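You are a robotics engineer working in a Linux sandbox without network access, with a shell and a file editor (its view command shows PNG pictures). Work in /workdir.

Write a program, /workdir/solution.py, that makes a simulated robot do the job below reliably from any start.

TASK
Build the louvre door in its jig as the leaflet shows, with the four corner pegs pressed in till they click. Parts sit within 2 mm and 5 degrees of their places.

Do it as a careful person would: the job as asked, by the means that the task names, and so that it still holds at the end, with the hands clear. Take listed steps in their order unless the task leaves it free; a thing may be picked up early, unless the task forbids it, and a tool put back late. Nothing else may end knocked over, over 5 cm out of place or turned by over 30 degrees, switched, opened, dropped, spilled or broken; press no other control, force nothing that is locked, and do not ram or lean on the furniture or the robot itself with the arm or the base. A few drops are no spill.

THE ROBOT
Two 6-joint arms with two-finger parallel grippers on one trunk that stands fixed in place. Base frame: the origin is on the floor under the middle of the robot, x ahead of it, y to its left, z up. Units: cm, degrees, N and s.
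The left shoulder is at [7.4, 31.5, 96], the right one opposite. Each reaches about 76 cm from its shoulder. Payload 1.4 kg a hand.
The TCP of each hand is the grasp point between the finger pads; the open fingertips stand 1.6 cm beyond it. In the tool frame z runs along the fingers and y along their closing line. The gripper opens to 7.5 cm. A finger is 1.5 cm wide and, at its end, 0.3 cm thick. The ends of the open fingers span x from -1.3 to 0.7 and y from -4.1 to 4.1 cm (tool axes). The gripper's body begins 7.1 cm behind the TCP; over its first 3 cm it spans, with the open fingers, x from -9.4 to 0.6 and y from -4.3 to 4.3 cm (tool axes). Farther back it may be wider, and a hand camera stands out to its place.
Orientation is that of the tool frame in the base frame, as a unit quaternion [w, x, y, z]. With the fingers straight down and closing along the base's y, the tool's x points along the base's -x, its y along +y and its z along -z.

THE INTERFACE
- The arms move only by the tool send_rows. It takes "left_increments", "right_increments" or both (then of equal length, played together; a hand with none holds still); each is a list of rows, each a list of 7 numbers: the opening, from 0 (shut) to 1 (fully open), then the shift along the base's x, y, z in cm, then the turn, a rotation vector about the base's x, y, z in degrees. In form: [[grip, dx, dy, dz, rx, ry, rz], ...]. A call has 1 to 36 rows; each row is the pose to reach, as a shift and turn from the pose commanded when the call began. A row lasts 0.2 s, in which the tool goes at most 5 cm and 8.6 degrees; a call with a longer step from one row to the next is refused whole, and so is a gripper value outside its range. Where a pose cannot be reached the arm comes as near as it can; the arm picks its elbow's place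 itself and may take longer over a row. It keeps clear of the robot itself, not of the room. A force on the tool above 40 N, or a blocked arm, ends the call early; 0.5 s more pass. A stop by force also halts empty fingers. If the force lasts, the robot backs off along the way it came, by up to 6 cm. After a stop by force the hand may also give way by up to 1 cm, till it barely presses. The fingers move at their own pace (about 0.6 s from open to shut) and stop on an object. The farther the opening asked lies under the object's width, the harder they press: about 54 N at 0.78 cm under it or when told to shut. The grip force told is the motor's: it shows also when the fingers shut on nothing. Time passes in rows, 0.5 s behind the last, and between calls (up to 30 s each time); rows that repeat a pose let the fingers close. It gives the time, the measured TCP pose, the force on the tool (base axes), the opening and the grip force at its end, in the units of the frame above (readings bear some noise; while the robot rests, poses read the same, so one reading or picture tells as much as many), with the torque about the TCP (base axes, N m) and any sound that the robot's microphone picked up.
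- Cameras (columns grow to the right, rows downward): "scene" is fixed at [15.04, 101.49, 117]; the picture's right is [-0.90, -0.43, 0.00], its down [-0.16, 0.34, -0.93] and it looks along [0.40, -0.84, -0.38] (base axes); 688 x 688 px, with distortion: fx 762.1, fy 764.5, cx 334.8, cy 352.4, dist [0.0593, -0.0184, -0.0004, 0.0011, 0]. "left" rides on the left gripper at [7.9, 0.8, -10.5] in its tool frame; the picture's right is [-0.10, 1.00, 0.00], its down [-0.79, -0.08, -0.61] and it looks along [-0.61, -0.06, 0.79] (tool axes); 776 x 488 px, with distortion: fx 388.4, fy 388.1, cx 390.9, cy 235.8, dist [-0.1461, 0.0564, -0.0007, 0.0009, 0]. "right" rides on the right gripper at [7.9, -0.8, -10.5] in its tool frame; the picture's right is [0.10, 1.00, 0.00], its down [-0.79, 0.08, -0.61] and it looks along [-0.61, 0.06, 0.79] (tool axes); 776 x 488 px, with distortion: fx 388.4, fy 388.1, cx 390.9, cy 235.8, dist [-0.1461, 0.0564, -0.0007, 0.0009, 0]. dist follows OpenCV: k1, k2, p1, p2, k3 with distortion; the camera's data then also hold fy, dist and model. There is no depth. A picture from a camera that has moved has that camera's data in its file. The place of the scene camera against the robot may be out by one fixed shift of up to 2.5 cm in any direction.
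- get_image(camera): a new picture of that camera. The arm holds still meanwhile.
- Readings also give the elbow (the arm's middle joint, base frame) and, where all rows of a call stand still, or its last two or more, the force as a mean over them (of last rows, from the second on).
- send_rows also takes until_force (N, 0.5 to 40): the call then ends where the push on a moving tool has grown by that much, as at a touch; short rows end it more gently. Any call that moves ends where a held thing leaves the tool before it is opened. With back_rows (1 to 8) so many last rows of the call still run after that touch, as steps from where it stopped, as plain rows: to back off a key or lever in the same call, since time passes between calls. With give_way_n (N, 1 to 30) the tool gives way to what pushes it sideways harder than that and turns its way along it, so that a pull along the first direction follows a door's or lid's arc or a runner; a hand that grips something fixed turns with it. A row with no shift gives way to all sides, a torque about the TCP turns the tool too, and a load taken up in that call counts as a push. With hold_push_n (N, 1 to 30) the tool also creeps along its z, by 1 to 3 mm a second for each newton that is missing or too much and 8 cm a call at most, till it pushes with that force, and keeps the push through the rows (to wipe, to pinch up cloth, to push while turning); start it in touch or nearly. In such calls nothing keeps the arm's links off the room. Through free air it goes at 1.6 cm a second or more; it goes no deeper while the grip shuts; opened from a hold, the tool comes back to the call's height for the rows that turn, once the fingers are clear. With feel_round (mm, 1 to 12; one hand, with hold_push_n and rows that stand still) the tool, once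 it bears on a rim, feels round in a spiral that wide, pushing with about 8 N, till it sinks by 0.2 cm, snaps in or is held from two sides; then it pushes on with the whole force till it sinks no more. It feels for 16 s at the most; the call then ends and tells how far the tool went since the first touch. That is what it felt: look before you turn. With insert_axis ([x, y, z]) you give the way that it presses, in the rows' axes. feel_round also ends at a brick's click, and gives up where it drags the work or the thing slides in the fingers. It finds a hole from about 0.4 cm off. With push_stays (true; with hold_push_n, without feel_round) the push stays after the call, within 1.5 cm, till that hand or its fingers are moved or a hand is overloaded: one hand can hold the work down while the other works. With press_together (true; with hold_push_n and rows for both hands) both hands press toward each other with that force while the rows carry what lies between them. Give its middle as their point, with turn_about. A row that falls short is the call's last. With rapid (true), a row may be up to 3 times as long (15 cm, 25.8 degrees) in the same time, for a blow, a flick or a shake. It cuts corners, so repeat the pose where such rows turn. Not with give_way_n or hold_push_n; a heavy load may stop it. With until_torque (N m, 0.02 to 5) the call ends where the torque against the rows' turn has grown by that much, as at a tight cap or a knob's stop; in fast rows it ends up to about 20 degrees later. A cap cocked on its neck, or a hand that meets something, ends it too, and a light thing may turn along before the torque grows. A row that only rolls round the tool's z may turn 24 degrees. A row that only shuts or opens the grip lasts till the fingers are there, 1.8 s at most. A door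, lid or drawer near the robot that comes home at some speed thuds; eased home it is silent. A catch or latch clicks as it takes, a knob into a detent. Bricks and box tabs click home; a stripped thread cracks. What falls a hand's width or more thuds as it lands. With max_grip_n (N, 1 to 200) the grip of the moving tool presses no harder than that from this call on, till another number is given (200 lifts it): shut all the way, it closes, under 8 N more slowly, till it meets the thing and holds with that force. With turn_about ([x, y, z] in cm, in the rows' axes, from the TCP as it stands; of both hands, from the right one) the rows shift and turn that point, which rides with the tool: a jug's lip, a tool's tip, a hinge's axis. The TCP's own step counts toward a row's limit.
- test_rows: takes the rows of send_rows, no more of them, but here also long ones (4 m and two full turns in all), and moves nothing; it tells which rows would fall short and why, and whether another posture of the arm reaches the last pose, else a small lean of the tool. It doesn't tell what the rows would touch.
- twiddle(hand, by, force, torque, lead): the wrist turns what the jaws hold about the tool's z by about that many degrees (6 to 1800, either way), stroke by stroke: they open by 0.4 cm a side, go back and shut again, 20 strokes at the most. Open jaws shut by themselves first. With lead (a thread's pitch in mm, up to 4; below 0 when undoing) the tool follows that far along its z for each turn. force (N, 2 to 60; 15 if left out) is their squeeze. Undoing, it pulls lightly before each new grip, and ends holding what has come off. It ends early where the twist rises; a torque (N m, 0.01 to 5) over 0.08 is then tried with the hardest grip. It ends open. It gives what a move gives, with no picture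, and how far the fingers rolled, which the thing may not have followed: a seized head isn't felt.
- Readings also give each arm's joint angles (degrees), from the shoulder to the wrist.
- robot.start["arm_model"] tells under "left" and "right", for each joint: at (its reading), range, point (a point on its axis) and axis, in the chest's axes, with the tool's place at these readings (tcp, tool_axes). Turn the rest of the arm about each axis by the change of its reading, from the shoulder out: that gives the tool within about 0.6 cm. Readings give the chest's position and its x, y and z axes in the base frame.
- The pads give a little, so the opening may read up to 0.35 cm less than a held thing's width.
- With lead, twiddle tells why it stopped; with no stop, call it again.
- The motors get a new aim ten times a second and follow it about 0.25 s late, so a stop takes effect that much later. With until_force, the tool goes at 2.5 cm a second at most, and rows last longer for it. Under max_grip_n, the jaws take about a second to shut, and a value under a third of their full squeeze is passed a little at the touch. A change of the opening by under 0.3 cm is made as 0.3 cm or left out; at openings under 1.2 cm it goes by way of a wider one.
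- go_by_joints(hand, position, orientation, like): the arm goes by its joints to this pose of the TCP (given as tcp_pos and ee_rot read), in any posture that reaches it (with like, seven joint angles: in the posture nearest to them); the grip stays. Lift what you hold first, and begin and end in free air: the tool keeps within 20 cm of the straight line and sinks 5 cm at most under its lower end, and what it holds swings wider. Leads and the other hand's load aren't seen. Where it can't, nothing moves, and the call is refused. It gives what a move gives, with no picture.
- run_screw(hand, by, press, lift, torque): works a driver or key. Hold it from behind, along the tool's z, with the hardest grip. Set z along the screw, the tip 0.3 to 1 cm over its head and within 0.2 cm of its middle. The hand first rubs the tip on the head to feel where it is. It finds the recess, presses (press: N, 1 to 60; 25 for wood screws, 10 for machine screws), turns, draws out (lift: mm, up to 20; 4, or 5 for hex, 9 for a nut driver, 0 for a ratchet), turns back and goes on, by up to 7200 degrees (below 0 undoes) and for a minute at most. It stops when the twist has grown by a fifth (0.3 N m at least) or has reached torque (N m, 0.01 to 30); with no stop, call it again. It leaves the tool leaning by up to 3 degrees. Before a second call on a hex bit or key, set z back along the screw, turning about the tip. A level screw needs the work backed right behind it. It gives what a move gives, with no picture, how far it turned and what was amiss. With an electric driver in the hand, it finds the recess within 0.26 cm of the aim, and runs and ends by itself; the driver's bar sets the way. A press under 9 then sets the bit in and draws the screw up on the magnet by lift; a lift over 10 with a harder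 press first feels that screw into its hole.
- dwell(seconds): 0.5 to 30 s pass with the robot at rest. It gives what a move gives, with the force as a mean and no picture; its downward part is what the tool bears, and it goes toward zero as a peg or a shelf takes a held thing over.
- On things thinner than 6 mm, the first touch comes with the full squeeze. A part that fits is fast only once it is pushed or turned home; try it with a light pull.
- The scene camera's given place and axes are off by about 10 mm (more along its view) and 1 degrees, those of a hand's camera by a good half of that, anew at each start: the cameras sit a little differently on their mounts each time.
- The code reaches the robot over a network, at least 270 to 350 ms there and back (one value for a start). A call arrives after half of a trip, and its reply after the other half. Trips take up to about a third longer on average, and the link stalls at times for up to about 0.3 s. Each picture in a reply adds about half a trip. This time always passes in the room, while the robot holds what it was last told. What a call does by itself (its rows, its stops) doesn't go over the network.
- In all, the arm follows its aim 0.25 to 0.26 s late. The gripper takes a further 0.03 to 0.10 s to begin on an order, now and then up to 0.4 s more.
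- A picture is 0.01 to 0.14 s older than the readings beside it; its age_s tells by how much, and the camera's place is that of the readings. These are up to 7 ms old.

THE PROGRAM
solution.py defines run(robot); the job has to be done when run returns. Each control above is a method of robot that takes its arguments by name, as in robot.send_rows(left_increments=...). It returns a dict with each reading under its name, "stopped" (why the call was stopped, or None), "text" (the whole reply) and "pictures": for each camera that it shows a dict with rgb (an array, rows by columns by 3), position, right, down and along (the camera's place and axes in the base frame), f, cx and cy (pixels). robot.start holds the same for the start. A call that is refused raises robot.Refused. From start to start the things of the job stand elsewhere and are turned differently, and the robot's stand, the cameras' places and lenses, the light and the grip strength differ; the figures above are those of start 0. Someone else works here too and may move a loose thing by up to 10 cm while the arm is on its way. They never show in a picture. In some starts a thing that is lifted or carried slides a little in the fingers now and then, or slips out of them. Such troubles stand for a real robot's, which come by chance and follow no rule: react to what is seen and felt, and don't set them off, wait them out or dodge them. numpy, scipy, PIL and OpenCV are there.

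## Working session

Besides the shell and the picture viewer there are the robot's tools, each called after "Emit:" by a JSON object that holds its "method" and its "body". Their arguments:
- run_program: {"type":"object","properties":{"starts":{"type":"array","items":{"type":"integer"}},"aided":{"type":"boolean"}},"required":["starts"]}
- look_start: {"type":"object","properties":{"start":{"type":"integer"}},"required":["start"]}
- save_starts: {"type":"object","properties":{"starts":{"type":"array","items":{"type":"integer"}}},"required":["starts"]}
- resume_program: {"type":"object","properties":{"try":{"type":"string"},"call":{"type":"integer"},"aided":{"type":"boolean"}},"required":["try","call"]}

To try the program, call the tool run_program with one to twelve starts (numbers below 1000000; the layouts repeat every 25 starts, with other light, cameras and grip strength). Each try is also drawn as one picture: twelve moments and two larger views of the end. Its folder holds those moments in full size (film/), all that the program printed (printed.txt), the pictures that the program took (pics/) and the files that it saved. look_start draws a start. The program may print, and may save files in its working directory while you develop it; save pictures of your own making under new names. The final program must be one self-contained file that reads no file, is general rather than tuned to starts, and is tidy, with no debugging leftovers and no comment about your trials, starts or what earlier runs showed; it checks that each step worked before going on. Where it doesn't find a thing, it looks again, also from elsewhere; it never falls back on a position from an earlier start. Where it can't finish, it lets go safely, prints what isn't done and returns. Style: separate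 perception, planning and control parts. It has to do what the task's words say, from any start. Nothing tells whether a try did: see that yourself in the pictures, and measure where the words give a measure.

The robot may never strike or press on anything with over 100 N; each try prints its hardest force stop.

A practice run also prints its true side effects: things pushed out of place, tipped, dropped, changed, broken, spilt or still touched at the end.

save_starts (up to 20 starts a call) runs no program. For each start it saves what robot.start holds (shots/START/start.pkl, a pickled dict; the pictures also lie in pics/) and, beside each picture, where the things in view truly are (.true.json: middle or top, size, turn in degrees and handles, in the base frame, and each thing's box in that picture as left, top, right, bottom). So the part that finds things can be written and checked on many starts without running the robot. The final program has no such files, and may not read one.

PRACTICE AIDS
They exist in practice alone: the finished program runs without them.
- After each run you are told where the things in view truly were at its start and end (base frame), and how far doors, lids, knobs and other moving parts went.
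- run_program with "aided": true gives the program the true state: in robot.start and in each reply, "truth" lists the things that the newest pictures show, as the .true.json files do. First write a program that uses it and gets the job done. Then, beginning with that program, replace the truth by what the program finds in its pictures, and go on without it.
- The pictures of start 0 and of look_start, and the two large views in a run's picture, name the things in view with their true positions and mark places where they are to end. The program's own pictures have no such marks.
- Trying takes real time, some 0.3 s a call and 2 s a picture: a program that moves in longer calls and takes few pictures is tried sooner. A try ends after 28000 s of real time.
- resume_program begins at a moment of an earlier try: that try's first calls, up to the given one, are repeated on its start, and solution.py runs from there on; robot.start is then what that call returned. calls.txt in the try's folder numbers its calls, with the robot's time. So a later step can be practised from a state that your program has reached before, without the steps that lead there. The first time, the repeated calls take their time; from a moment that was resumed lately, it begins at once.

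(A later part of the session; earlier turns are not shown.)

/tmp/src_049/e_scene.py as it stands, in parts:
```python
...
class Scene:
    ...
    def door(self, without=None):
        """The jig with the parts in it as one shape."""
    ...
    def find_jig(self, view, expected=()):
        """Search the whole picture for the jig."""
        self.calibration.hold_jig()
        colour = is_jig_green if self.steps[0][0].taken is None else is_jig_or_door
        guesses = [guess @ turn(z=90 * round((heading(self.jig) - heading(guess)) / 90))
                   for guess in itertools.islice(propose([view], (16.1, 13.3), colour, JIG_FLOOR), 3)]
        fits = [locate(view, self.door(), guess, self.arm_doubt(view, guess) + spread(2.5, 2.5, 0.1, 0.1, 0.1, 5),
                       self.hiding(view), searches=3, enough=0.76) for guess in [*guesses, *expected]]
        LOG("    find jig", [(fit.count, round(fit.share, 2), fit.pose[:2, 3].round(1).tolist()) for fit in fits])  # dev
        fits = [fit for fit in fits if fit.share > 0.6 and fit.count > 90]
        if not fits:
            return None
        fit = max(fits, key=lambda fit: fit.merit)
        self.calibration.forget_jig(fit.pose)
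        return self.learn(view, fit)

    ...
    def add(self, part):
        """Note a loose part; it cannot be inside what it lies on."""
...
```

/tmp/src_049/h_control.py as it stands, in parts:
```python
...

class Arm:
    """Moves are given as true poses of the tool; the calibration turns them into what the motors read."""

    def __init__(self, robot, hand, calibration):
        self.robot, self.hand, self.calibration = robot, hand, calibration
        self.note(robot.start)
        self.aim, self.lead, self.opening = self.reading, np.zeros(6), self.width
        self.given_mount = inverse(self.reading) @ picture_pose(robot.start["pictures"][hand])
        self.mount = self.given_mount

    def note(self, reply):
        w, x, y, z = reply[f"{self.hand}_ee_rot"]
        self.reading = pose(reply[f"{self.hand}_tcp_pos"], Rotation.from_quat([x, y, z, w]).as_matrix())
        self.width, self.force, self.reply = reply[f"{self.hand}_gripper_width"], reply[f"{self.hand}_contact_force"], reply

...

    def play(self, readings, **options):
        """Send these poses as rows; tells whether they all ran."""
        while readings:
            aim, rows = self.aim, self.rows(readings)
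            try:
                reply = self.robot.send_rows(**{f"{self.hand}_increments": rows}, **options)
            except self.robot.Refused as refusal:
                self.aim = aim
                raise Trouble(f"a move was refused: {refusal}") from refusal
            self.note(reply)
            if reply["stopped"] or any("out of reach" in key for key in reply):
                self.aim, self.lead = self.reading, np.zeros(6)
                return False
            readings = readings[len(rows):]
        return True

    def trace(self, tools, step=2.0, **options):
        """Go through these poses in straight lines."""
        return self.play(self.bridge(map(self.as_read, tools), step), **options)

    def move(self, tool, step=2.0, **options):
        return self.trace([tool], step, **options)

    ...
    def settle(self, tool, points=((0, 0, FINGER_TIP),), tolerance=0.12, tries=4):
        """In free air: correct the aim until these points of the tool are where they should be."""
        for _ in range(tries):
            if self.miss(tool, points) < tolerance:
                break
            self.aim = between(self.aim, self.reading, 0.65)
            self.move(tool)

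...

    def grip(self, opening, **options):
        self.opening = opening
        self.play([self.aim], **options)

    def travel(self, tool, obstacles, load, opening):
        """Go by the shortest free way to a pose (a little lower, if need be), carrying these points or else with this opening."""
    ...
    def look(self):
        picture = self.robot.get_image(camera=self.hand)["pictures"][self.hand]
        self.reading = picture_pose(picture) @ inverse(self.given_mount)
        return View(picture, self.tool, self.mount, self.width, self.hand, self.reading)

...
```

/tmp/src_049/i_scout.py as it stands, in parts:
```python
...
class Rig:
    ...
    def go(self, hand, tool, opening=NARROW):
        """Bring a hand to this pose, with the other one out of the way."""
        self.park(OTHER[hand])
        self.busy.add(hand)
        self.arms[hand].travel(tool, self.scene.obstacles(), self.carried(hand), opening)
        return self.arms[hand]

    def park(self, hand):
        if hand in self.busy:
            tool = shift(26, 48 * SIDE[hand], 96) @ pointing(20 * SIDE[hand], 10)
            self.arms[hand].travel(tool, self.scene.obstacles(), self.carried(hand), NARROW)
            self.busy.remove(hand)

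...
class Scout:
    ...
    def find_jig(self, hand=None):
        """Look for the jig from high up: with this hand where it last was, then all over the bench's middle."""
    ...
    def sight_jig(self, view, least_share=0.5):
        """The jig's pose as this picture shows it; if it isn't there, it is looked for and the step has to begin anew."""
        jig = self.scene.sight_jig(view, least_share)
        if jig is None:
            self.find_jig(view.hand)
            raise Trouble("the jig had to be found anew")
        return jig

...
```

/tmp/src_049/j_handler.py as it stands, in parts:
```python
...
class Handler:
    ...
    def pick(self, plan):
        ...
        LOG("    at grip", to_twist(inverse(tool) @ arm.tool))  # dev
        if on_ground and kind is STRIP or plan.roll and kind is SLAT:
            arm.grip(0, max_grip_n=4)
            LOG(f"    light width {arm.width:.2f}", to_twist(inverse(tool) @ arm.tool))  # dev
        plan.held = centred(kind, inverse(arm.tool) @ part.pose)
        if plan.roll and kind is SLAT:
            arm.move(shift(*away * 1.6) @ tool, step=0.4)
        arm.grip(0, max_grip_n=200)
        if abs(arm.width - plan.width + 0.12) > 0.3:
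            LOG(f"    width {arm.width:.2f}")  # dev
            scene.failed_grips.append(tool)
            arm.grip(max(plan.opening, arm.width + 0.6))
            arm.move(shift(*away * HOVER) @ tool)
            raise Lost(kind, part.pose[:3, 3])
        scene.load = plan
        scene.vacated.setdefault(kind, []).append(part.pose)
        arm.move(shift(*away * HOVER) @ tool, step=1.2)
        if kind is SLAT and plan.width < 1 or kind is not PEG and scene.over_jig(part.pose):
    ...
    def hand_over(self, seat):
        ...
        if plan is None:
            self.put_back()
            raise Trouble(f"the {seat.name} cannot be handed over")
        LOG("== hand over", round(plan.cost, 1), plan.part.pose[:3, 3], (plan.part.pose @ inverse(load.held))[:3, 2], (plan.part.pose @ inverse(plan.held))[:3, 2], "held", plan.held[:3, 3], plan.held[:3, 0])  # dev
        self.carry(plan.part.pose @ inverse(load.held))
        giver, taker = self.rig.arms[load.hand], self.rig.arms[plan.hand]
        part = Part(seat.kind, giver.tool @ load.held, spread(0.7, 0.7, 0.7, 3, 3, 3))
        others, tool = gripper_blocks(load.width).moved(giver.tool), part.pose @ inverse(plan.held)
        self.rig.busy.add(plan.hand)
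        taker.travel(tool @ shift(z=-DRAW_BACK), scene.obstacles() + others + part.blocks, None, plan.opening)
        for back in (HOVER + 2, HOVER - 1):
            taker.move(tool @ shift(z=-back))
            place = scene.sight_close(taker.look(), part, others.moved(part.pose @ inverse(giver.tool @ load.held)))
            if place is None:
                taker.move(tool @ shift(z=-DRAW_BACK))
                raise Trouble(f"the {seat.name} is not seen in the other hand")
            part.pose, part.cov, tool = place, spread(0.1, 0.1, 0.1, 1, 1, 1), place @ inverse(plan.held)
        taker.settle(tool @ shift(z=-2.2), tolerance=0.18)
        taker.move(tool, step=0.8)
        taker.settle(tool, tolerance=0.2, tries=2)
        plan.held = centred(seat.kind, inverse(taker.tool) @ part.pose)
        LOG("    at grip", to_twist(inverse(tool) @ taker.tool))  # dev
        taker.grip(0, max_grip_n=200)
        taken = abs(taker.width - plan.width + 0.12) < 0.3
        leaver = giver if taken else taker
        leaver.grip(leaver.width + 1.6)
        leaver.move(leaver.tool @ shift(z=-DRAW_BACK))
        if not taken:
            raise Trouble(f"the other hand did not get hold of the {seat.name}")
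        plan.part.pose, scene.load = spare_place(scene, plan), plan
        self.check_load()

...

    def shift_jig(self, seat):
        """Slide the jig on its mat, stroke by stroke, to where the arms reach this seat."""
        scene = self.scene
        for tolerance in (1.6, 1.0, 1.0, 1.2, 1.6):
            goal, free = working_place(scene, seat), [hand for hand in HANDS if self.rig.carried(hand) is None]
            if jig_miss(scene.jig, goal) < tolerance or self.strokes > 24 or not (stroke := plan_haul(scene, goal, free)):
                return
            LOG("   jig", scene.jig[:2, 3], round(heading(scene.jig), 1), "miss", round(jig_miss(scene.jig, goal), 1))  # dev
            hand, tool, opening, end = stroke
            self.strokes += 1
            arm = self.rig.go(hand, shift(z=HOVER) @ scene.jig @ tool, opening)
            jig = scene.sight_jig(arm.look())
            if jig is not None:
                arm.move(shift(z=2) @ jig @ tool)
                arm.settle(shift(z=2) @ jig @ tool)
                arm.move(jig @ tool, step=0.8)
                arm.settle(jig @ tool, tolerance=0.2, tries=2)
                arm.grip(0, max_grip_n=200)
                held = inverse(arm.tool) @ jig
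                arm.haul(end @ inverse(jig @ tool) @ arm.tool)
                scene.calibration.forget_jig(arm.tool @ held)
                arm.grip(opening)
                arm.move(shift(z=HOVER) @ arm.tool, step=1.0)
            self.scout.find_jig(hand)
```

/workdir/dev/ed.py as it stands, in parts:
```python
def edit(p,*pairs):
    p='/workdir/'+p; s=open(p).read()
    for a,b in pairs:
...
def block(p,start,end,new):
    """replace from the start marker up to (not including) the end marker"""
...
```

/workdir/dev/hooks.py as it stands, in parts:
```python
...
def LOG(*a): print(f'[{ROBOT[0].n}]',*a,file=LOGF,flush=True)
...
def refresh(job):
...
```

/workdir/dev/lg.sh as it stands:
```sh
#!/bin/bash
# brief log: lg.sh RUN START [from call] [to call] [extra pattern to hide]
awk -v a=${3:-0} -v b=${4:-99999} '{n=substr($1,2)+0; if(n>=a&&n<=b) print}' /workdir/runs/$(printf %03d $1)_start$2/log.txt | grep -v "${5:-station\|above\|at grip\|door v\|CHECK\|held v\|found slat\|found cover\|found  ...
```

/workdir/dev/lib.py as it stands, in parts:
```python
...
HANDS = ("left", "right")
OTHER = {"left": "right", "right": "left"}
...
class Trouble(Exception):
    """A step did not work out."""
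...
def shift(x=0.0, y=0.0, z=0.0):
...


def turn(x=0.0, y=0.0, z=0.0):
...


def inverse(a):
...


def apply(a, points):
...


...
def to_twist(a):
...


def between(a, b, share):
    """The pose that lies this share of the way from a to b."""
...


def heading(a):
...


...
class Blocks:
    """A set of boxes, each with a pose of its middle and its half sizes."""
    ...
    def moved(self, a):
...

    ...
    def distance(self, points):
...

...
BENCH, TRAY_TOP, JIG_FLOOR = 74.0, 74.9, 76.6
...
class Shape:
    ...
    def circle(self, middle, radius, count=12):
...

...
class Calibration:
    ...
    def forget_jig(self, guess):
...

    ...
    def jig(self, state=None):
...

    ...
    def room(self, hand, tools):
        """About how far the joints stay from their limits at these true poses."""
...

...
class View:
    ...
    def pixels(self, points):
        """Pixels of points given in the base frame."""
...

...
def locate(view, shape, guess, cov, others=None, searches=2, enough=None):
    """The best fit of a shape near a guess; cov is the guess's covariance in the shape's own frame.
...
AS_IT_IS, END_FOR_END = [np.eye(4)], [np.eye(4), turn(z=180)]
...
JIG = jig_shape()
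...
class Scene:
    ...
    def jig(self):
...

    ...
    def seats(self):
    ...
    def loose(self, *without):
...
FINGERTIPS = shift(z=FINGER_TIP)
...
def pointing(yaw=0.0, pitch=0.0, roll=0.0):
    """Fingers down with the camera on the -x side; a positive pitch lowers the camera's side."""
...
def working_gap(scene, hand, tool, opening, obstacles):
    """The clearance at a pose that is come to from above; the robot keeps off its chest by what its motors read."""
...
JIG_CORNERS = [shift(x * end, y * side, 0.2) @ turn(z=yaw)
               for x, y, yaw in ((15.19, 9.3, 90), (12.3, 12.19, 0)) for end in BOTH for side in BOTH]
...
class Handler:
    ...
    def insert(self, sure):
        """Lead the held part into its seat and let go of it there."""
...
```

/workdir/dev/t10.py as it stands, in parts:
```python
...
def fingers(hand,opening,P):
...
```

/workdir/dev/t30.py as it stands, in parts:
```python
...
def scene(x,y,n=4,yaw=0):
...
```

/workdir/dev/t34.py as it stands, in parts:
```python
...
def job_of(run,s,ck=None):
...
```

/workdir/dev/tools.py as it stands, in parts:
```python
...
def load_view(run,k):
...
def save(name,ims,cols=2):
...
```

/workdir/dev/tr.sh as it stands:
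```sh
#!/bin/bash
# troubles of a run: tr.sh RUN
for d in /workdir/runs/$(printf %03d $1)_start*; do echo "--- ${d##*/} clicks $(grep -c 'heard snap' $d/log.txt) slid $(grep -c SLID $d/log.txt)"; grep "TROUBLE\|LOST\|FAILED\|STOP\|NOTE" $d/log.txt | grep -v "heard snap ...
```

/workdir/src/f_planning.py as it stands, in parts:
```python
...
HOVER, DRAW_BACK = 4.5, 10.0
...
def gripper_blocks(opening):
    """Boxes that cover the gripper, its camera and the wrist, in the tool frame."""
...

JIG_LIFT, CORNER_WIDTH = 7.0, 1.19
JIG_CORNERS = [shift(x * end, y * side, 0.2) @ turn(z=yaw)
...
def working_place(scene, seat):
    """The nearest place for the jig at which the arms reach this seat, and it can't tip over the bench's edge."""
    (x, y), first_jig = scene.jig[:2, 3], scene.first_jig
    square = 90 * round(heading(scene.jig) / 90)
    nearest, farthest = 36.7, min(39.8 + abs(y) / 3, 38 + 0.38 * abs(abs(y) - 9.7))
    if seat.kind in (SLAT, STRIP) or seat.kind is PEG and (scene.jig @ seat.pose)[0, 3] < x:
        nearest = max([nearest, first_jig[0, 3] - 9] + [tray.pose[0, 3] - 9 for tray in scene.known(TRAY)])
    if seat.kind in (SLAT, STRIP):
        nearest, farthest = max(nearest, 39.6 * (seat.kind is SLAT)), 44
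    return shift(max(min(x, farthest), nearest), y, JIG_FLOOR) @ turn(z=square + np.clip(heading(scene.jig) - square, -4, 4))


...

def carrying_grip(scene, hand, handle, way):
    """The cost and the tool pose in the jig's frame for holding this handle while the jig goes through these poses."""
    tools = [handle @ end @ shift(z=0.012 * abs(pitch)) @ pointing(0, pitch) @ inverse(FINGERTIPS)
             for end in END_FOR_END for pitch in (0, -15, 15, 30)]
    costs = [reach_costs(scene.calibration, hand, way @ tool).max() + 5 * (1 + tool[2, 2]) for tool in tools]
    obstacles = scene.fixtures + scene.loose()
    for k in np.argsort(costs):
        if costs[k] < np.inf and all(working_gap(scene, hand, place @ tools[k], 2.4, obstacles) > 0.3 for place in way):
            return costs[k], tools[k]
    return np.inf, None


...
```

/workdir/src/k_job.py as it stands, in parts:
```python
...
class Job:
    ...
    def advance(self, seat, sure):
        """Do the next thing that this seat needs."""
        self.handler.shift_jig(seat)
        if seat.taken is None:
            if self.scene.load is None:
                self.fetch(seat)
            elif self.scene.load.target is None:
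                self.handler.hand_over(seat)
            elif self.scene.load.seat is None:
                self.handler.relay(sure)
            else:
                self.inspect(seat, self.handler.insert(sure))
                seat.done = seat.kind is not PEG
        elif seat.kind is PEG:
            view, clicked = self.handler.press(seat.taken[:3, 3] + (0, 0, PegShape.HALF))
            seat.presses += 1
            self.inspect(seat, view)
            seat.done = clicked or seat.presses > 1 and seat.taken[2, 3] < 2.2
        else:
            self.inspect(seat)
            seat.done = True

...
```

```bash
cd /workdir/dev; cat > t75.py <<'EOF'
from t34 import *
lib.LOG=print
j=job_of(34,75,188); lib.refresh(j); sc=j.scene
obs=sc.fixtures+sc.loose()
for h0,h1 in ((183,270),(270,360)):
  sc.calibration.state[-3:]=39.8,15,h0
  end=shift(39.8,15.5,JIG_FLOOR)@turn(z=h1)
  way=np.array([sc.jig,*(shift(z=7)@between(sc.jig,end,s) for s in np.linspace(0,1,13)),end])
  for handle in JIG_CORNERS:
    if (way@handle-way)[:,1,3].min()>2:
        print(h0,handle[:2,3],(way@handle)[[0,-1],:2,3].tolist())
        for hand,half in zip(HANDS,END_FOR_END):
            for e in END_FOR_END:
                for pitch in (-30,-15,0,15,30):
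                    t=half@handle@e@pointing(0,pitch)@inverse(FINGERTIPS)
                    r=np.minimum(sc.calibration.room(hand,way@t),sc.calibration.room(hand,shift(z=3)@way@t))
                    if r.min()>-12: print('   ',hand,pitch,r.round(),round(min(working_gap(sc,hand,p@t,2.4,obs) for p in way),1),np.argmin([working_gap(sc,hand,p@t,2.4,obs) for p in way]))
EOF
time python t75.py
```

```text
183 [-15.19  -9.3 ] [[54.482458239862595, 25.082237848547848], [30.5, 30.69]]
    left -15 [  9. -10.  -2.   1.   3.   5.   7.   9.  11.  13.  15.  17.  18.  20.  34.] 2.5 14
    left 0 [15.  6. 10. 14. 17. 20. 23. 25. 27. 29. 31. 33. 34. 34. 46.] 2.8 0
    left 15 [18. 11. 17. 22. 26. 30. 34. 38. 41. 44. 47. 47. 41. 37. 29.] 0.4 14
    left 30 [20. 13. 21. 26. 31. 36. 40. 44. 48. 44. 37. 31. 26. 22. 13.] -1.4 14
183 [-12.3  -12.19] [[51.44516797087977, 27.81702629044646], [27.61, 27.800000000000004]]
    left 0 [14.  5. 11. 16. 20. 24. 27. 29. 32. 33. 34. 35. 35. 32. 28.] 2.8 0
    left 15 [30. 26. 29. 32. 35. 38. 41. 44. 43. 42. 40. 38. 30. 19. 19.] 2.6 0
    left 30 [42. 38. 40. 43. 45. 47. 48. 47. 44. 42. 41. 30. 17.  4.  4.] 2.5 0
    right 0 [32. 21. 20. 19. 17. 15. 12.  7. -0. -9. -9. -8. -8. -7. -5.] 2.8 0
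    right 15 [39. 34. 36. 36. 35. 33. 31. 28. 24. 20. 13.  1. -5. -5. -5.] -0.4 0
    right 30 [45. 41. 43. 44. 45. 44. 42. 40. 37. 33. 28. 21. 13. -5.  7.] -3.7 0
270 [-15.19   9.3 ] [[49.1, 30.189999999999998], [24.61, 24.800000000000004]]
    left 0 [21. 13. 18. 22. 25. 28. 30. 32. 34. 35. 35. 35. 33. 24. 21.] 2.7 14
    left 15 [34. 30. 34. 37. 40. 43. 46. 45. 44. 41. 38. 35. 23.  9.  9.] 2.6 0
    left 30 [45. 42. 44. 47. 49. 45. 41. 38. 36. 35. 34. 22.  7. -7. -7.] 2.4 14
    right 0 [33. 21. 20. 17. 14. 10.  4. -9. -9. -8. -7. -7. -6. -6. -5.] 2.8 0
    right 15 [40. 35. 36. 35. 33. 30. 27. 22. 16.  8. -5. -5. -5. -5. -5.] 1.0 0
    right 30 [46. 42. 43. 44. 43. 41. 39. 35. 31. 26. 19.  9. -5. -5. -5.] -1.4 0
270 [-12.3   12.19] [[51.989999999999995, 27.299999999999997], [27.5, 27.690000000000005]]
    left -30 [16.  5.  3.  2.  1.  0.  0.  1.  2.  3.  4.  6.  7.  9. 22.] 2.4 0
    left -15 [21. 12. 12. 13. 13. 14. 15. 16. 17. 18. 19. 20. 21. 22. 38.] 2.6 0
    left 0 [23. 15. 18. 21. 23. 26. 28. 29. 31. 32. 34. 34. 35. 35. 38.] 1.9 14
    left 15 [24. 16. 22. 27. 31. 35. 39. 42. 44. 47. 43. 38. 34. 31. 23.] -0.5 14
    left 30 [24. 14. 23. 30. 36. 40. 44. 48. 42. 35. 29. 24. 20. 17.  7.] -3.7 14
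real	0m0.643s
user	0m0.801s
sys	0m0.044s
```

```bash
cd /workdir/dev; cat > t75.py <<'EOF'
from t34 import *
lib.LOG=print
j=job_of(34,75,188); lib.refresh(j); sc=j.scene
obs=sc.fixtures+sc.loose()
for x in (39.8,37.8):
 for h0,h1 in ((183,270),(270,345),(270,360)):
  sc.calibration.state[-3:]=39.8 if h0<200 else x,15,h0
  end=shift(x,15.0,JIG_FLOOR)@turn(z=h1)
  way=np.array([sc.jig,*(shift(z=4+3*np.sin(np.pi*s))@between(sc.jig,end,s) for s in np.linspace(0,1,9)),end])
  for handle in JIG_CORNERS:
    if (way@handle-way)[:,1,3].min()>2:
        for hand,half in list(zip(HANDS,END_FOR_END))[1:]:
            for e in END_FOR_END:
                for pitch in (0,8,15,22):
                    t=half@handle@e@pointing(0,pitch)@inverse(FINGERTIPS)
                    r=sc.calibration.room(hand,way@t)
                    if r.min()>-12: print(x,h1,handle[:2,3],hand,pitch,r.round(),round(min(working_gap(sc,hand,p@t,2.4,obs) for p in way),1),np.argmin([working_gap(sc,hand,p@t,2.4,obs) for p in way]))
EOF
time python t75.py
```

```text
39.8 270 [-12.3  -12.19] right 0 [33. 32. 29. 25. 20. 14.  5. -5. -5. -5. -5.] 2.8 0
39.8 270 [-12.3  -12.19] right 8 [37. 36. 35. 33. 29. 24. 18.  8. -5. -5. -5.] 1.1 0
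39.8 270 [-12.3  -12.19] right 15 [40. 39. 39. 38. 35. 31. 25. 18.  5. -5. -5.] -0.4 0
39.8 270 [-12.3  -12.19] right 22 [43. 42. 43. 42. 40. 36. 31. 24. 15. -5. -5.] -1.9 0
39.8 345 [-15.19   9.3 ] right 0 [34. 33. 29. 24. 18. 11. -3. -5. -5. -5. -5.] 2.8 0
39.8 345 [-15.19   9.3 ] right 8 [38. 36. 34. 31. 27. 22. 16.  6. -5. -5. -5.] 2.7 0
39.8 345 [-15.19   9.3 ] right 15 [41. 40. 39. 36. 33. 29. 24. 17.  6. -5. -5.] 1.0 0
39.8 345 [-15.19   9.3 ] right 22 [44. 42. 42. 41. 38. 35. 30. 24. 17.  4.  8.] -0.3 0
39.8 345 [-12.3   12.19] right 0 [32. 30. 30. 29. 27. 26. 24. 14.  3. -8. -8.] 1.1 10
39.8 345 [-12.3   12.19] right 8 [ 37.  35.  35.  34.  31.  26.  22.  11.  -0. -10. -10.] 1.0 10
39.8 360 [-15.19   9.3 ] right 0 [34. 33. 28. 22. 15.  2. -5. -5. -5. -5. -5.] 2.8 0
39.8 360 [-15.19   9.3 ] right 8 [38. 36. 34. 30. 25. 17.  4. -5. -5. -5. -5.] 2.7 0
39.8 360 [-15.19   9.3 ] right 15 [41. 40. 38. 35. 31. 25. 16. -0. -5. -5. -5.] 1.0 0
39.8 360 [-15.19   9.3 ] right 22 [44. 42. 42. 40. 36. 31. 24. 14. -5. -5. -5.] -0.3 0
37.8 270 [-12.3  -12.19] right 0 [33. 32. 29. 26. 21. 16.  9. -5. -5. -5. -5.] 2.8 0
37.8 270 [-12.3  -12.19] right 8 [37. 36. 35. 33. 30. 26. 20. 13. -5. -5. -5.] 1.1 0
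37.8 270 [-12.3  -12.19] right 15 [40. 39. 39. 38. 36. 32. 27. 21. 12. -5. -5.] -0.4 0
37.8 270 [-12.3  -12.19] right 22 [43. 42. 43. 43. 41. 37. 33. 27. 19.  6.  9.] -1.9 0
37.8 345 [-15.19   9.3 ] right 0 [36. 35. 31. 26. 21. 16.  8. -5. -5. -5. -5.] 2.8 0
37.8 345 [-15.19   9.3 ] right 8 [40. 38. 37. 34. 30. 26. 20. 13. -5. -5. -5.] 1.3 0
37.8 345 [-15.19   9.3 ] right 15 [43. 41. 40. 39. 36. 32. 27. 21. 13. -5.  3.] -0.2 0
37.8 345 [-15.19   9.3 ] right 22 [45. 44. 44. 43. 40. 37. 33. 28. 21. 12. 14.] -1.9 0
37.8 345 [-12.3   12.19] right 0 [33. 32. 31. 30. 29. 28. 26. 16.  4. -6. -6.] 1.1 10
37.8 345 [-12.3   12.19] right 8 [38. 37. 37. 36. 33. 29. 24. 12.  1. -9. -9.] 1.0 10
37.8 345 [-12.3   12.19] right 15 [ 43.  41.  41.  39.  35.  29.  21.   9.  -2. -12. -12.] 1.0 10
37.8 360 [-15.19   9.3 ] right 0 [36. 35. 30. 25. 18. 10. -6. -5. -5. -5. -5.] 2.8 0
37.8 360 [-15.19   9.3 ] right 8 [40. 38. 36. 33. 28. 21. 12. -5. -5. -5. -5.] 1.3 0
37.8 360 [-15.19   9.3 ] right 15 [43. 41. 40. 38. 34. 28. 21. 10. -5. -5. -5.] -0.2 0
37.8 360 [-15.19   9.3 ] right 22 [45. 44. 44. 42. 39. 34. 27. 19.  4. -5. -5.] -1.9 0
real	0m0.679s
user	0m0.822s
sys	0m0.040s
```

```bash
cd /workdir; cat > /tmp/e3.py <<'EOF'
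import sys; sys.path.insert(0,'/workdir/dev')
from ed import *
block('src/f_planning.py','def carrying_grip(scene, hand, handle, way):',None,
'''def carrying_grip(scene, hand, corner, way):
    """The cost and the tool's poses for holding this corner while the jig goes this way; it may swivel in the fingers."""
    paths, costs, obstacles = [], [], scene.fixtures + scene.loose()
    for end, first, last in itertools.product(END_FOR_END, (-15, 0, 10, 20), (-15, 0, 10, 20, 30)):
        paths.append(way @ [corner @ end @ shift(z=0.012 * abs(pitch)) @ pointing(0, pitch) @ inverse(FINGERTIPS)
                            for pitch in np.linspace(first, last, len(way))])
        room = scene.calibration.room(hand, paths[-1]).min()
        costs.append((max(0, 18 - room) / 5) ** 2 + (abs(first) + abs(last - first)) / 15 if room > 3 else np.inf)
    for k in np.argsort(costs):
        if costs[k] < np.inf and all(working_gap(scene, hand, tool, CORNER_WIDTH + 1.2, obstacles) > 0.3 for tool in paths[k]):
            return costs[k], paths[k]
    return np.inf, None


def plan_turn(scene):
    """How both hands lift the jig by opposite corners and give it about a quarter turn toward the leaflet's view of it.

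    Gives the jig's last pose and the poses of each hand's tool on the way, or None.
    """
    def free_round(place):
        return min(loose.distance(apply(place, JIG.points)).min(), 1.6)

    loose, best, least = scene.loose(), None, np.inf
    shares, heights = np.r_[0, 0, 0, np.linspace(0, 1, 24), 1, 1, 1, 1], np.r_[0, 1, 2, 3.5 + 4 * np.sin(np.linspace(0, np.pi, 24)), 2.5, 1.5, 0.5, 0]
    for square, askew in itertools.product((90, -90) if abs(heading(scene.jig)) > 135 else (0,), (0, 6, -6, 13, -13, 20, -20)):
        end = max((shift(scene.jig[0, 3] - 0.7, scene.first_jig[1, 3] + y, JIG_FLOOR) @ turn(z=square + askew)
                   for y in sorted(np.arange(-4, 4.1, 0.5), key=abs)), key=free_round)
        way = np.array([shift(z=height) @ between(scene.jig, end, share) for share, height in zip(shares, heights)])
        for corner in JIG_CORNERS:
            if (way @ corner - way)[:, 1, 3].min() > 2:
                costs, paths = zip(*(carrying_grip(scene, hand, half @ corner, way) for hand, half in zip(HANDS, END_FOR_END)))
                if (cost := sum(costs) + abs(askew) / 8 + 10 * (1.6 - free_round(end))) < least:
                    best, least = (end, dict(zip(HANDS, paths))), cost
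                    LOG("   turn", square + askew, end[:2, 3], round(free_round(end), 1), corner[:2, 3], np.array(costs), [path[[0, -1], 2, 2] for path in paths])  # dev
    return best
''')
edit('src/f_planning.py',("JIG_LIFT, CORNER_WIDTH = 7.0, 1.19","CORNER_WIDTH = 1.19"))
EOF
python /tmp/e3.py; dev/build.sh dev/hooks.py dev/x8.py; cd dev; cat > t74.py <<'EOF'
from t34 import *
lib.LOG=print
j=job_of(34,75,188); lib.refresh(j); sc=j.scene
print(working_place(sc,sc.seats[0])[:2,3])
sc.calibration.state[-3:]=39.8,14.3,183
for k in range(2):
    end,paths=plan_turn(sc)
    for h in HANDS: print(h,sc.calibration.room(h,paths[h]).round())
    sc.calibration.forget_jig(end)
EOF
time python t74.py
```

```text
[39.72 14.22]
   turn -90 [39.1  15.86] 1.6 [-12.3  -12.19] [0.67 8.8 ] [array([-0.98, -0.98]), array([-0.98, -0.87])]
   turn -96 [39.1  16.86] 1.5 [-12.3  -12.19] [0.67 2.78] [array([-0.98, -0.98]), array([-0.98, -0.87])]
left [27. 26. 26. 25. 27. 28. 30. 31. 33. 34. 36. 37. 38. 40. 41. 43. 44. 45. 46. 47. 48. 47. 44. 41. 38. 36. 33. 32. 31. 30. 30.]
right [39. 39. 39. 39. 39. 39. 39. 39. 39. 38. 38. 37. 37. 36. 35. 34. 33. 32. 31. 30. 28. 27. 25. 23. 20. 17. 14. 15. 16. 17. 18.]
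   turn -13 [38.4  16.36] 1.6 [-15.19   9.3 ] [0.   3.65] [array([-1., -1.]), array([-0.98, -0.87])]
   turn -20 [38.4  17.86] 1.6 [-15.19   9.3 ] [0. 2.] [array([-1., -1.]), array([-0.98, -0.87])]
left [20. 20. 19. 18. 20. 22. 24. 26. 27. 29. 30. 31. 32. 33. 34. 35. 36. 38. 39. 40. 42. 43. 45. 45. 42. 39. 35. 34. 34. 33. 32.]
right [37. 37. 37. 37. 37. 37. 37. 37. 36. 36. 36. 35. 35. 34. 34. 33. 32. 31. 31. 30. 28. 27. 26. 24. 22. 20. 18. 19. 20. 21. 22.]
real	0m5.991s
user	0m6.014s
sys	0m0.148s
```

```bash
cd /workdir/dev; cat > t76.py <<'EOF'
from t34 import *
ims=[]
for k in range(0,40):
    v=load_view((34,75),k)
    c=v.camera; hit=c[:3,3]+c[:3,2]*(c[2,3]-75)/-c[2,2]
    if v.hand=='left' and hit[1]>28 and 30<hit[0]<60 and len(ims)<2 and k>10:
        i=v.rgb.copy()
        for x in range(30,72,2):
            for y in range(28,42,2):
                p=v.pixels(np.array([x,y,74.9])).round().astype(int)
                cv2.circle(i,tuple(p),2 if (x%10 or y%10) else 4,(255,0,255) if y==34 else (0,0,255),-1)
        ims.append(i); print(k,hit)
save('/tmp/a.png',ims,2)
EOF
python t76.py
```

```text
21 [49.84 45.32 75.  ]
23 [49.18 50.03 75.  ]
```

View /tmp/a.png

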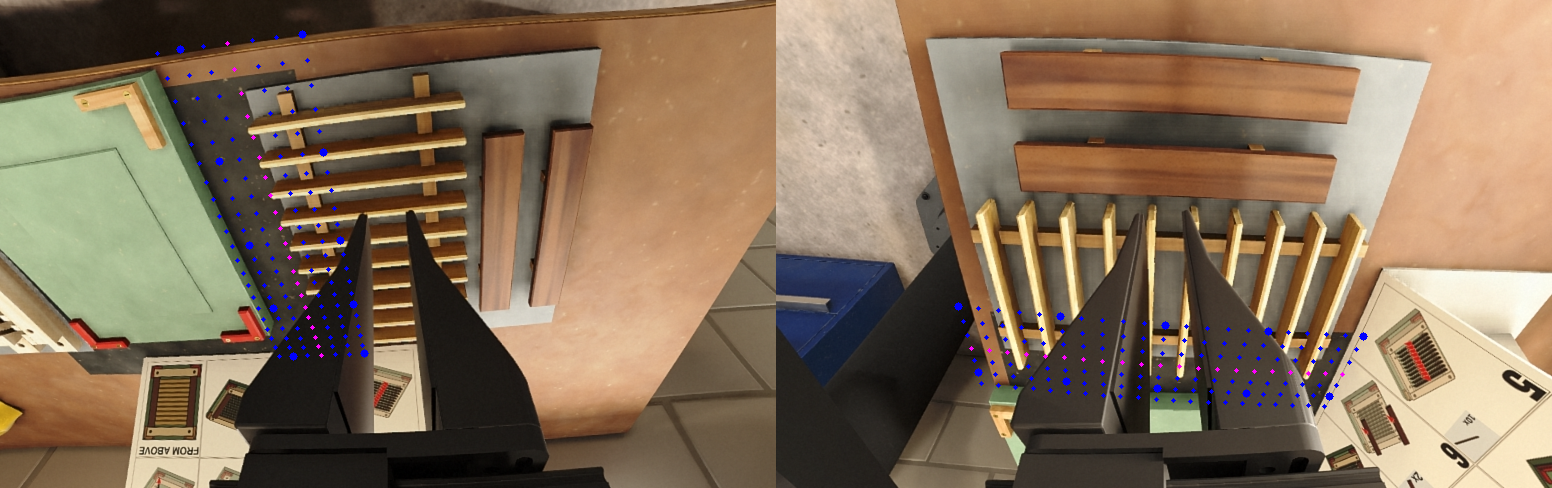

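```bash
cd /workdir; cat > /tmp/e4.py <<'EOF'
import sys; sys.path.insert(0,'/workdir/dev')
from ed import *
block('src/h_control.py','    def play(self, readings, **options):','    def trace(self',
'''    def play(self, readings, **options):
        """Send these poses as rows; tells whether they all ran."""
        while readings:
            if not (count := send({self: readings}, **options)):
                return False
            readings = readings[count:]
        return True

''')
edit('src/h_control.py',
('''class Arm:
''','''def send(moves, **options):
    """One call for one arm or for both in step, each with its poses as read; gives the number of rows, or 0 if any fell short."""
    robot, aims = next(iter(moves)).robot, {arm: arm.aim for arm in moves}
    rows = {f"{arm.hand}_increments": arm.rows(readings) for arm, readings in moves.items()}
    try:
        reply = robot.send_rows(**rows, **options)
    except robot.Refused as refusal:
        for arm in moves:
            arm.aim = aims[arm]
        raise Trouble(f"a move was refused: {refusal}") from refusal
    fell_short = reply["stopped"] or any("out of reach" in key for key in reply)
    for arm in moves:
        arm.note(reply)
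        if fell_short:
            arm.aim, arm.lead = arm.reading, np.zeros(6)
    return 0 if fell_short else min(map(len, rows.values()))


class Arm:
'''),
('''    def grip(self, opening, **options):
''','''    def holds(self, width):
        """Whether the shut fingers have something of this width between them; the pads give a little."""
        return abs(self.width - width + 0.12) < 0.3

    def grip(self, opening, **options):
'''))
edit('src/i_scout.py',
('''    def park(self, hand):
''','''    def join(self, hand, tool, opening, others=None):
        """Bring an empty hand to this pose while the other one stays where it is."""
        other = self.arms[OTHER[hand]]
        obstacles = self.scene.obstacles() + gripper_blocks(other.width).moved(other.tool) + (others or Blocks())
        self.busy.add(hand)
        self.arms[hand].travel(tool, obstacles, None, opening)

    def park(self, hand):
'''))
edit('src/j_handler.py',
("        if abs(arm.width - plan.width + 0.12) > 0.3:\n","        if not arm.holds(plan.width):\n"),
("        taken = abs(taker.width - plan.width + 0.12) < 0.3\n","        taken = taker.holds(plan.width)\n"),
('''        self.rig.busy.add(plan.hand)
        taker.travel(tool @ shift(z=-DRAW_BACK), scene.obstacles() + others + part.blocks, None, plan.opening)
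''','''        self.rig.join(plan.hand, tool @ shift(z=-DRAW_BACK), plan.opening, part.blocks)
'''),
('''    def shift_jig(self, seat):
''','''    def grasp_jig(self, arm, tool):
        """From above it, see where the jig is and grip it with this pose of the tool in its frame; gives the jig's pose or None."""
        jig = self.scene.sight_jig(arm.look())
        if jig is not None:
            arm.move(shift(z=2) @ jig @ tool)
            arm.settle(shift(z=2) @ jig @ tool)
            arm.move(jig @ tool, step=0.8)
            arm.settle(jig @ tool, tolerance=0.2, tries=2)
            arm.grip(0, max_grip_n=200)
        return jig

    def turn_jig(self):
        """Lift the empty jig with both hands and turn it toward the way that the leaflet shows it."""
        scene, arms, opening = self.scene, self.rig.arms, CORNER_WIDTH + 1.2
        paths = plan_turn(scene)
        if paths is None:
            raise Trouble("the jig cannot be turned round")
        grips = {hand: inverse(scene.jig) @ path[0] for hand, path in paths.items()}
        self.rig.go("right", shift(z=HOVER) @ paths["right"][0], opening)
        self.rig.join("left", shift(z=HOVER) @ paths["left"][0], opening)
        try:
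            if all(self.grasp_jig(arm, grips[hand]) is not None and arm.holds(CORNER_WIDTH) for hand, arm in arms.items()):
                paths = {hand: path @ inverse(path[0]) @ arms[hand].tool for hand, path in paths.items()}
                send({arms[hand]: list(map(arms[hand].as_read, path)) for hand, path in paths.items()})
                for hand, arm in arms.items():
                    LOG("   turned", hand, round(arm.width, 2), to_twist(inverse(paths[hand][-1]) @ arm.tool), arm.force)  # dev
                    if arm.holds(CORNER_WIDTH):
                        arm.move(shift(z=(paths[hand][-1] - arm.tool)[2, 3]) @ arm.tool, step=0.8)
                        scene.calibration.forget_jig(arm.tool @ inverse(grips[hand]))
        finally:
            for arm in arms.values():
                arm.grip(opening)
                arm.move(shift(z=HOVER) @ arm.tool, step=1.0)
        self.scout.find_jig("left")

    def shift_jig(self, seat):
'''),
('''            jig = scene.sight_jig(arm.look())
            if jig is not None:
                arm.move(shift(z=2) @ jig @ tool)
                arm.settle(shift(z=2) @ jig @ tool)
                arm.move(jig @ tool, step=0.8)
                arm.settle(jig @ tool, tolerance=0.2, tries=2)
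                arm.grip(0, max_grip_n=200)
                held''','''            jig = self.grasp_jig(arm, tool)
            if jig is not None:
                held'''))
edit('src/f_planning.py',
("    Gives the jig's last pose and the poses of each hand's tool on the way, or None.","    Gives the poses of each hand's tool on the way, or None."),
("best, least = (end, dict(zip(HANDS, paths))), cost","best, least = dict(zip(HANDS, paths)), cost"),
("""    (x, y), first_jig = scene.jig[:2, 3], scene.first_jig
    square = 90 * round(heading(scene.jig) / 90)
""","""    (x, y), first_jig = scene.jig[:2, 3], scene.first_jig
    square = 90 * round(heading(scene.jig) / 90)
    y = y if square else np.clip(y, first_jig[1, 3] - 1.2, first_jig[1, 3] + 1.2)
"""))
edit('src/k_job.py',
('''        if seat.taken is None:
            if self.scene.load is None:''','''        if abs(heading(self.scene.jig)) > 45:
            self.handler.turn_jig()
        elif seat.taken is None:
            if self.scene.load is None:'''))
edit('src/e_scene.py',
('''        fits = [locate(view, self.door(), guess, self.arm_doubt''','''        guesses += [guess @ turn(z=90) for guess in guesses[:2] if self.first_jig is None]
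        fits = [locate(view, self.door(), guess, self.arm_doubt'''))
EOF
python /tmp/e4.py; dev/build.sh dev/hooks.py dev/x8.py; python dev/chk.py; grep -n "def working_place" -A14 src/f_planning.py
```

```text
373:def working_place(scene, seat):
374-    """The nearest place for the jig at which the arms reach this seat, and it can't tip over the bench's edge."""
375-    (x, y), first_jig = scene.jig[:2, 3], scene.first_jig
376-    square = 90 * round(heading(scene.jig) / 90)
377-    y = y if square else np.clip(y, first_jig[1, 3] - 1.2, first_jig[1, 3] + 1.2)
378-    nearest, farthest = 36.7, min(39.8 + abs(y) / 3, 38 + 0.38 * abs(abs(y) - 9.7))
379-    if seat.kind in (SLAT, STRIP) or seat.kind is PEG and (scene.jig @ seat.pose)[0, 3] < x:
380-        nearest = max([nearest, first_jig[0, 3] - 9] + [tray.pose[0, 3] - 9 for tray in scene.known(TRAY)])
381-    if seat.kind in (SLAT, STRIP):
382-        nearest, farthest = max(nearest, 39.6 * (seat.kind is SLAT)), 44
383-    return shift(max(min(x, farthest), nearest), y, JIG_FLOOR) @ turn(z=square + np.clip(heading(scene.jig) - square, -4, 4))
384-
385-
386-def jig_miss(place, goal):
387-    corners = [(16 * end, 13 * side, 0) for end in BOTH for side in BOTH]
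```

Emit:
{"method": "run_program", "body": {"starts": [100,125], "aided": true}}

```text
start 100: the program ran to its end; ended at 2278 s after 1238 calls; force stops 0; side effects: none; picture: runs/050_start100/film.png
truly, at the start (base frame, cm): louvre jig middle [48.6, 13.2, 75.8], turned 93.0 degrees; left slotted stile middle [52.5, -5.5, 76.3], turned -90.0 degrees; lapped rail middle [52.5, -18.5, 76.3], turned 0.0 degrees; cover strip middle [50.2, 60.4, 76.0], turned -88.0 degrees; right slotted stile middle [52.5, -11.9, 76.3], turned -90.0 degrees; lapped rail middle [52.5, -24.9, 76.3], turned 0.0 degrees; cover strip middle [50.4, 54.6, 76.0], turned -88.0 degrees; louvre slat middle [36.8, 42.2, 76.4], turned -88.0 degrees; louvre slat middle [39.9, 42.3, 76.4], turned -88.0 degrees; louvre slat middle [43.0, 42.5, 76.4], turned -88.0 degrees; louvre slat middle [46.1, 42.6, 76.4], turned -88.0 degrees; louvre slat middle [49.2, 42.7, 76.4], turned -88.0 degrees; louvre slat middle [52.3, 42.8, 76.4], turned -88.0 degrees; louvre slat middle [55.4, 42.9, 76.4], turned -88.0 degrees; louvre slat middle [58.5, 43.0, 76.4], turned -88.0 degrees; louvre slat middle [61.6, 43.1, 76.4], turned -88.0 degrees
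truly, at the end (base frame, cm): louvre jig middle [43.3, 13.9, 75.7], turned -95.0 degrees; left slotted stile middle [44.2, 23.5, 77.9], turned -95.0 degrees; lapped rail middle [30.7, 15.0, 77.8], turned 85.0 degrees; cover strip middle [42.4, 4.2, 79.3], turned -95.0 degrees; right slotted stile middle [42.5, 4.2, 77.9], turned -95.0 degrees; lapped rail middle [56.0, 12.8, 78.0], turned -95.0 degrees; cover strip middle [44.2, 23.6, 79.4], turned -95.0 degrees; louvre slat middle [34.3, 14.7, 78.0], turned 85.0 degrees; louvre slat middle [52.3, 13.1, 78.1], turned 85.0 degrees; louvre slat middle [50.3, 13.2, 78.1], turned 85.0 degrees; louvre slat middle [48.3, 13.5, 78.1], turned 85.0 degrees; louvre slat middle [46.3, 13.6, 78.1], turned 85.0 degrees; louvre slat middle [44.3, 13.8, 78.1], turned 85.0 degrees; louvre slat middle [42.3, 14.0, 78.1], turned -95.0 degrees; louvre slat middle [40.3, 14.2, 78.0], turned -95.0 degrees; louvre slat middle [38.3, 14.4, 78.0], turned -95.0 degrees

start 125: the program ran to its end; ended at 1566 s after 506 calls; force stops 0; side effects: none; picture: runs/050_start125/film.png
truly, at the start (base frame, cm): louvre jig middle [48.6, 13.2, 75.8], turned 93.0 degrees; left slotted stile middle [52.5, -5.5, 76.3], turned -90.0 degrees; lapped rail middle [52.5, -18.5, 76.3], turned 0.0 degrees; cover strip middle [50.2, 60.4, 76.0], turned -88.0 degrees; right slotted stile middle [52.5, -11.9, 76.3], turned -90.0 degrees; lapped rail middle [52.5, -24.9, 76.3], turned 0.0 degrees; cover strip middle [50.4, 54.6, 76.0], turned -88.0 degrees; louvre slat middle [36.8, 42.2, 76.4], turned -88.0 degrees; louvre slat middle [39.9, 42.3, 76.4], turned -88.0 degrees; louvre slat middle [43.0, 42.5, 76.4], turned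 -88.0 degrees; louvre slat middle [46.1, 42.6, 76.4], turned -88.0 degrees; louvre slat middle [49.2, 42.7, 76.4], turned -88.0 degrees; louvre slat middle [52.3, 42.8, 76.4], turned -88.0 degrees; louvre slat middle [55.4, 42.9, 76.4], turned -88.0 degrees; louvre slat middle [58.5, 43.0, 76.4], turned -88.0 degrees; louvre slat middle [61.6, 43.1, 76.4], turned -88.0 degrees
truly, at the end (base frame, cm): louvre jig middle [36.4, 13.7, 75.7], turned -95.0 degrees; left slotted stile middle [62.1, -2.2, 75.8], turned -91.0 degrees; lapped rail middle [52.7, -19.2, 76.3], turned 0.0 degrees; cover strip middle [50.2, 60.5, 76.0], turned -88.0 degrees; right slotted stile middle [52.7, -12.6, 76.3], turned -90.0 degrees; lapped rail middle [52.7, -25.6, 76.3], turned 0.0 degrees; cover strip middle [50.4, 54.7, 76.0], turned -88.0 degrees; louvre slat middle [36.8, 42.3, 76.4], turned -88.0 degrees; louvre slat middle [39.9, 42.4, 76.4], turned -88.0 degrees; louvre slat middle [43.0, 42.5, 76.4], turned -88.0 degrees; louvre slat middle [46.1, 42.6, 76.4], turned -88.0 degrees; louvre slat middle [49.2, 42.7, 76.4], turned -88.0 degrees; louvre slat middle [52.3, 42.8, 76.4], turned -88.0 degrees; louvre slat middle [55.4, 42.9, 76.4], turned -88.0 degrees; louvre slat middle [58.5, 43.0, 76.4], turned -88.0 degrees; louvre slat middle [61.6, 43.1, 76.4], turned -88.0 degrees
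FAILED there is no left stile in reach
```

```bash
cd /workdir; dev/tr.sh 50 30 | cut -c1-220; dev/lg.sh 50 125 53 330 "station\|above\|door v\|CHECK\|held v\|haul" | head -90
```

```text
--- 050_start100 clicks 4 slid 1
[545] STOP 545 stopped in row 3 (left hand): the arm was blocked; the commanded pose is now the measured one
[570] STOP 570 stopped in row 3 (left hand): the arm was blocked; the commanded pose is now the measured one
[596] STOP 596 stopped in row 3 (left hand): the arm was blocked; the commanded pose is now the measured one
[623] STOP 623 stopped in row 3 (left hand): the arm was blocked; the commanded pose is now the measured one
[712] LOST a peg was lost [36.78 12.01 77.34]
[948] STOP 948 stopped in row 3 (left hand): the arm was blocked; the commanded pose is now the measured one
[973] STOP 973 stopped in row 3 (left hand): the arm was blocked; the commanded pose is now the measured one
[998] STOP 998 stopped in row 3 (left hand): the arm was blocked; the commanded pose is now the measured one
[1022] STOP 1022 stopped in row 3 (left hand): the arm was blocked; the commanded pose is now the measured one
[1213] TROUBLE the left cover strip does not sit right
--- 050_start125 clicks 0 slid 0
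[70] NOTE 70 left hand out of reach, approached as far as the arm can row 2 (row 2: the arm would meet the rob
[73] NOTE 73 left hand out of reach, approached as far as the arm can row 5 (row 5: the arm would meet the rob
[177] LOST a left stile was lost [52.9 -4.59 76.28]
[258] TROUBLE there is no left stile in reach
[313] TROUBLE there is no left stile in reach
[355] TROUBLE there is no left stile in reach
[399] TROUBLE there is no left stile in reach
[454] TROUBLE there is no left stile in reach
[505] TROUBLE there is no left stile in reach
[505] FAILED there is no left stile in reach
[53] found cover strip [49.24 61.87 76.61] yaw 3 tilt 4 share 0.83
[53] found cover strip [49.58 56.01 76.59] yaw 3 tilt 1 share 0.75
[53] found slat [48.68 43.98 76.48] yaw 93 tilt 0 share 0.81
[53] found slat [51.73 44.09 76.58] yaw 93 tilt 1 share 0.83
[53] found slat [57.97 44.53 76.58] yaw 93 tilt 0 share 0.78
[53] found slat [64.21 44.89 76.55] yaw 92 tilt 1 share 0.73
[53] found slat [36.24 43.3 76.41] yaw 93 tilt 1 share 0.76
[53] found slat [61.13 44.68 76.53] yaw 93 tilt 0 share 0.75
[53] found slat [45.55 43.82 76.46] yaw 93 tilt 1 share 0.72
[53] found slat [54.91 44.34 76.55] yaw 93 tilt 0 share 0.78
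[53] found slat [39.41 43.5 76.46] yaw 93 tilt 0 share 0.76
[53] found slat [42.47 43.64 76.42] yaw 93 tilt 0 share 0.75
[53] jig [48.66 14.23] -175.9 miss 9.0
[70] NOTE 70 left hand out of reach, approached as far as the arm can row 2 (row 2: the arm would meet the robot's body; short by 0.6 cm and 0.0 degrees) [24.5, 21.94, 78
[73] NOTE 73 left hand out of reach, approached as far as the arm can row 5 (row 5: the arm would meet the robot's body; short by 0.7 cm and 1.0 degrees) [18.37, 25.41, 8
[75] find jig [(201, 0.85, [41.2, 15.7]), (72, 0.29, [46.8, -8.2]), (53, 0.42, [48.9, 47.4]), (200, 0.84, [41.2, 15.7])]
[75] jig [41.18 15.63] -173.2 miss 1.8
[91] find jig [(208, 0.87, [40.6, 16.2]), (114, 0.44, [51.8, -12.9]), (47, 0.39, [38.6, 37.1]), (209, 0.87, [40.6, 16.2])]
[91] turn -96 [39.87 16.73] 1.5 [-12.3 -12.19] [0.67 3.71] [([-0.98, -0.98]), ([-0.98, -0.87])]
[106] turned left 1.29 [-0.28 1.3 0.28 -2.79 -1.01 -0.32] [-3.3, 0.8, 4.3]
[107] turned right 1.26 [-0.51 0.62 0.44 -1.04 -0.89 -0.18] [4.4, 4.4, -0.4]
[115] find jig [(199, 0.88, [39.0, 17.3]), (67, 0.28, [60.9, 20.4]), (67, 0.4, [49.7, 50.4]), (199, 0.88, [39.0, 17.3])]
[115] turn -13 [38.33 16.23] 1.6 [-15.19 9.3 ] [0. 3.36] [([-1., -1.]), ([-0.98, -0.87])]
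[115] turn -20 [38.33 17.73] 1.6 [-15.19 9.3 ] [0. 2.] [([-1., -1.]), ([-0.98, -0.87])]
[129] turned left 1.32 [ 0.64 1.21 0.2 -2.74 1.15 1.24] [-5.2, 1.9, 1.8]
[130] turned right 1.29 [ 1.29 1.47 -0.76 -2.14 3.98 2.37] [-1.1, 1.7, 5.9]
[138] find jig [(157, 0.84, [36.4, 17.1]), (76, 0.44, [50.3, 47.6]), (157, 0.84, [36.4, 17.1]), (157, 0.84, [36.4, 17.1])]
[138] jig [36.38 17.09] -21.7 miss 8.0
[155] find jig [(185, 0.83, [35.5, 14.1]), (53, 0.36, [50.5, 47.1]), (68, 0.26, [57.5, 22.7]), (183, 0.82, [35.4, 14.1])]
[155] jig [35.44 14.14] -8.5 miss 2.7
[175] find jig [(201, 0.85, [36.5, 14.6]), (81, 0.27, [50.8, 13.8]), (92, 0.44, [46.2, 43.5]), (199, 0.84, [36.5, 14.6])]
[175] == left stile right cost 2.8 to rest [52.9 -4.59 76.28] roll 0 held [-2.5 0. 1.84] [-0.98 -0. 0.17]
[177] either 29 0.37 26 0.32 gain -7 [-0.25 -0.19 0.35 -0.05 -0.33 -0.22]
[177] part v39 29 0.37 [-0.34 -0.47 -0.08 -0.13 0.04 -0.19]
[177] LOST a left stile was lost [52.9 -4.59 76.28]
[188] close left stile [58.65 -0.91 76.38] 0.5 25 -> [58.6 -0.94 76.4 ] [ 1. 0.02 -0.02] 0.69 75 [43, 44]
[193] close left stile [ 46.63 -21.2 80.08] 0.63 22 -> [ 47.59 -21.45 80.57] [-1. -0.03 0.05] 0.24 -48 [45, 46]
[198] close left stile [ 54.62 -20.76 76.49] 0.51 10 -> [ 53.83 -21.58 75.63] [ 1. 0.02 -0.02] 0.24 -33 [47, 48]
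[235] close left stile [58.97 -0.91 76.45] 0.52 35 -> [58.94 -0.97 76.47] [ 1. 0.02 -0.02] 0.69 75 [65, 66]
[240] close left stile [ 46.91 -21.02 80.33] 0.76 28 -> [ 47.57 -21.07 80.75] [-0.99 -0.05 0.13] 0.21 -66 [67, 68]
[254] close left stile [ 50.5 -21.57 79.1 ] 0.51 23 -> [ 50.92 -21.73 79.11] [-1. -0.02 0.03] 0.48 10 [74, 75]
[258] close left stile [55.4 -1.15 75.48] 0.46 5 -> [55.25 -1.24 75.43] [1. 0.01 0.09] 0.62 70 [76, 77]
[258] TROUBLE there is no left stile in reach
[285] close left stile [58.92 -0.9 76.34] 0.52 31 -> [58.77 -0.96 76.5 ] [ 1. 0.02 -0.01] 0.72 84 [89, 90]
[290] close left stile [ 46.64 -21.2 80.1 ] 0.62 21 -> [ 48.39 -20.4 79.66] [-0.99 -0.09 0.1 ] 0.28 -35 [91, 92]
[295] close left stile [ 55.9 -15.22 76.32] 0.44 0 -> [ 53.5 -15.68 76.48] [1. 0.02 0. ] 0.52 22 [93, 94]
[309] close left stile [57.03 -0.78 76.25] 0.5 27 -> [59.04 -0.99 75.82] [1. 0.01 0.02] 0.67 73 [100, 101]
[313] close left stile [ 46.1 -15.36 78.93] 0.46 4 -> [ 49.4 -15.24 79.07] [-1. -0.02 0.02] 0.51 19 [102, 103]
[313] TROUBLE there is no left stile in reach
```

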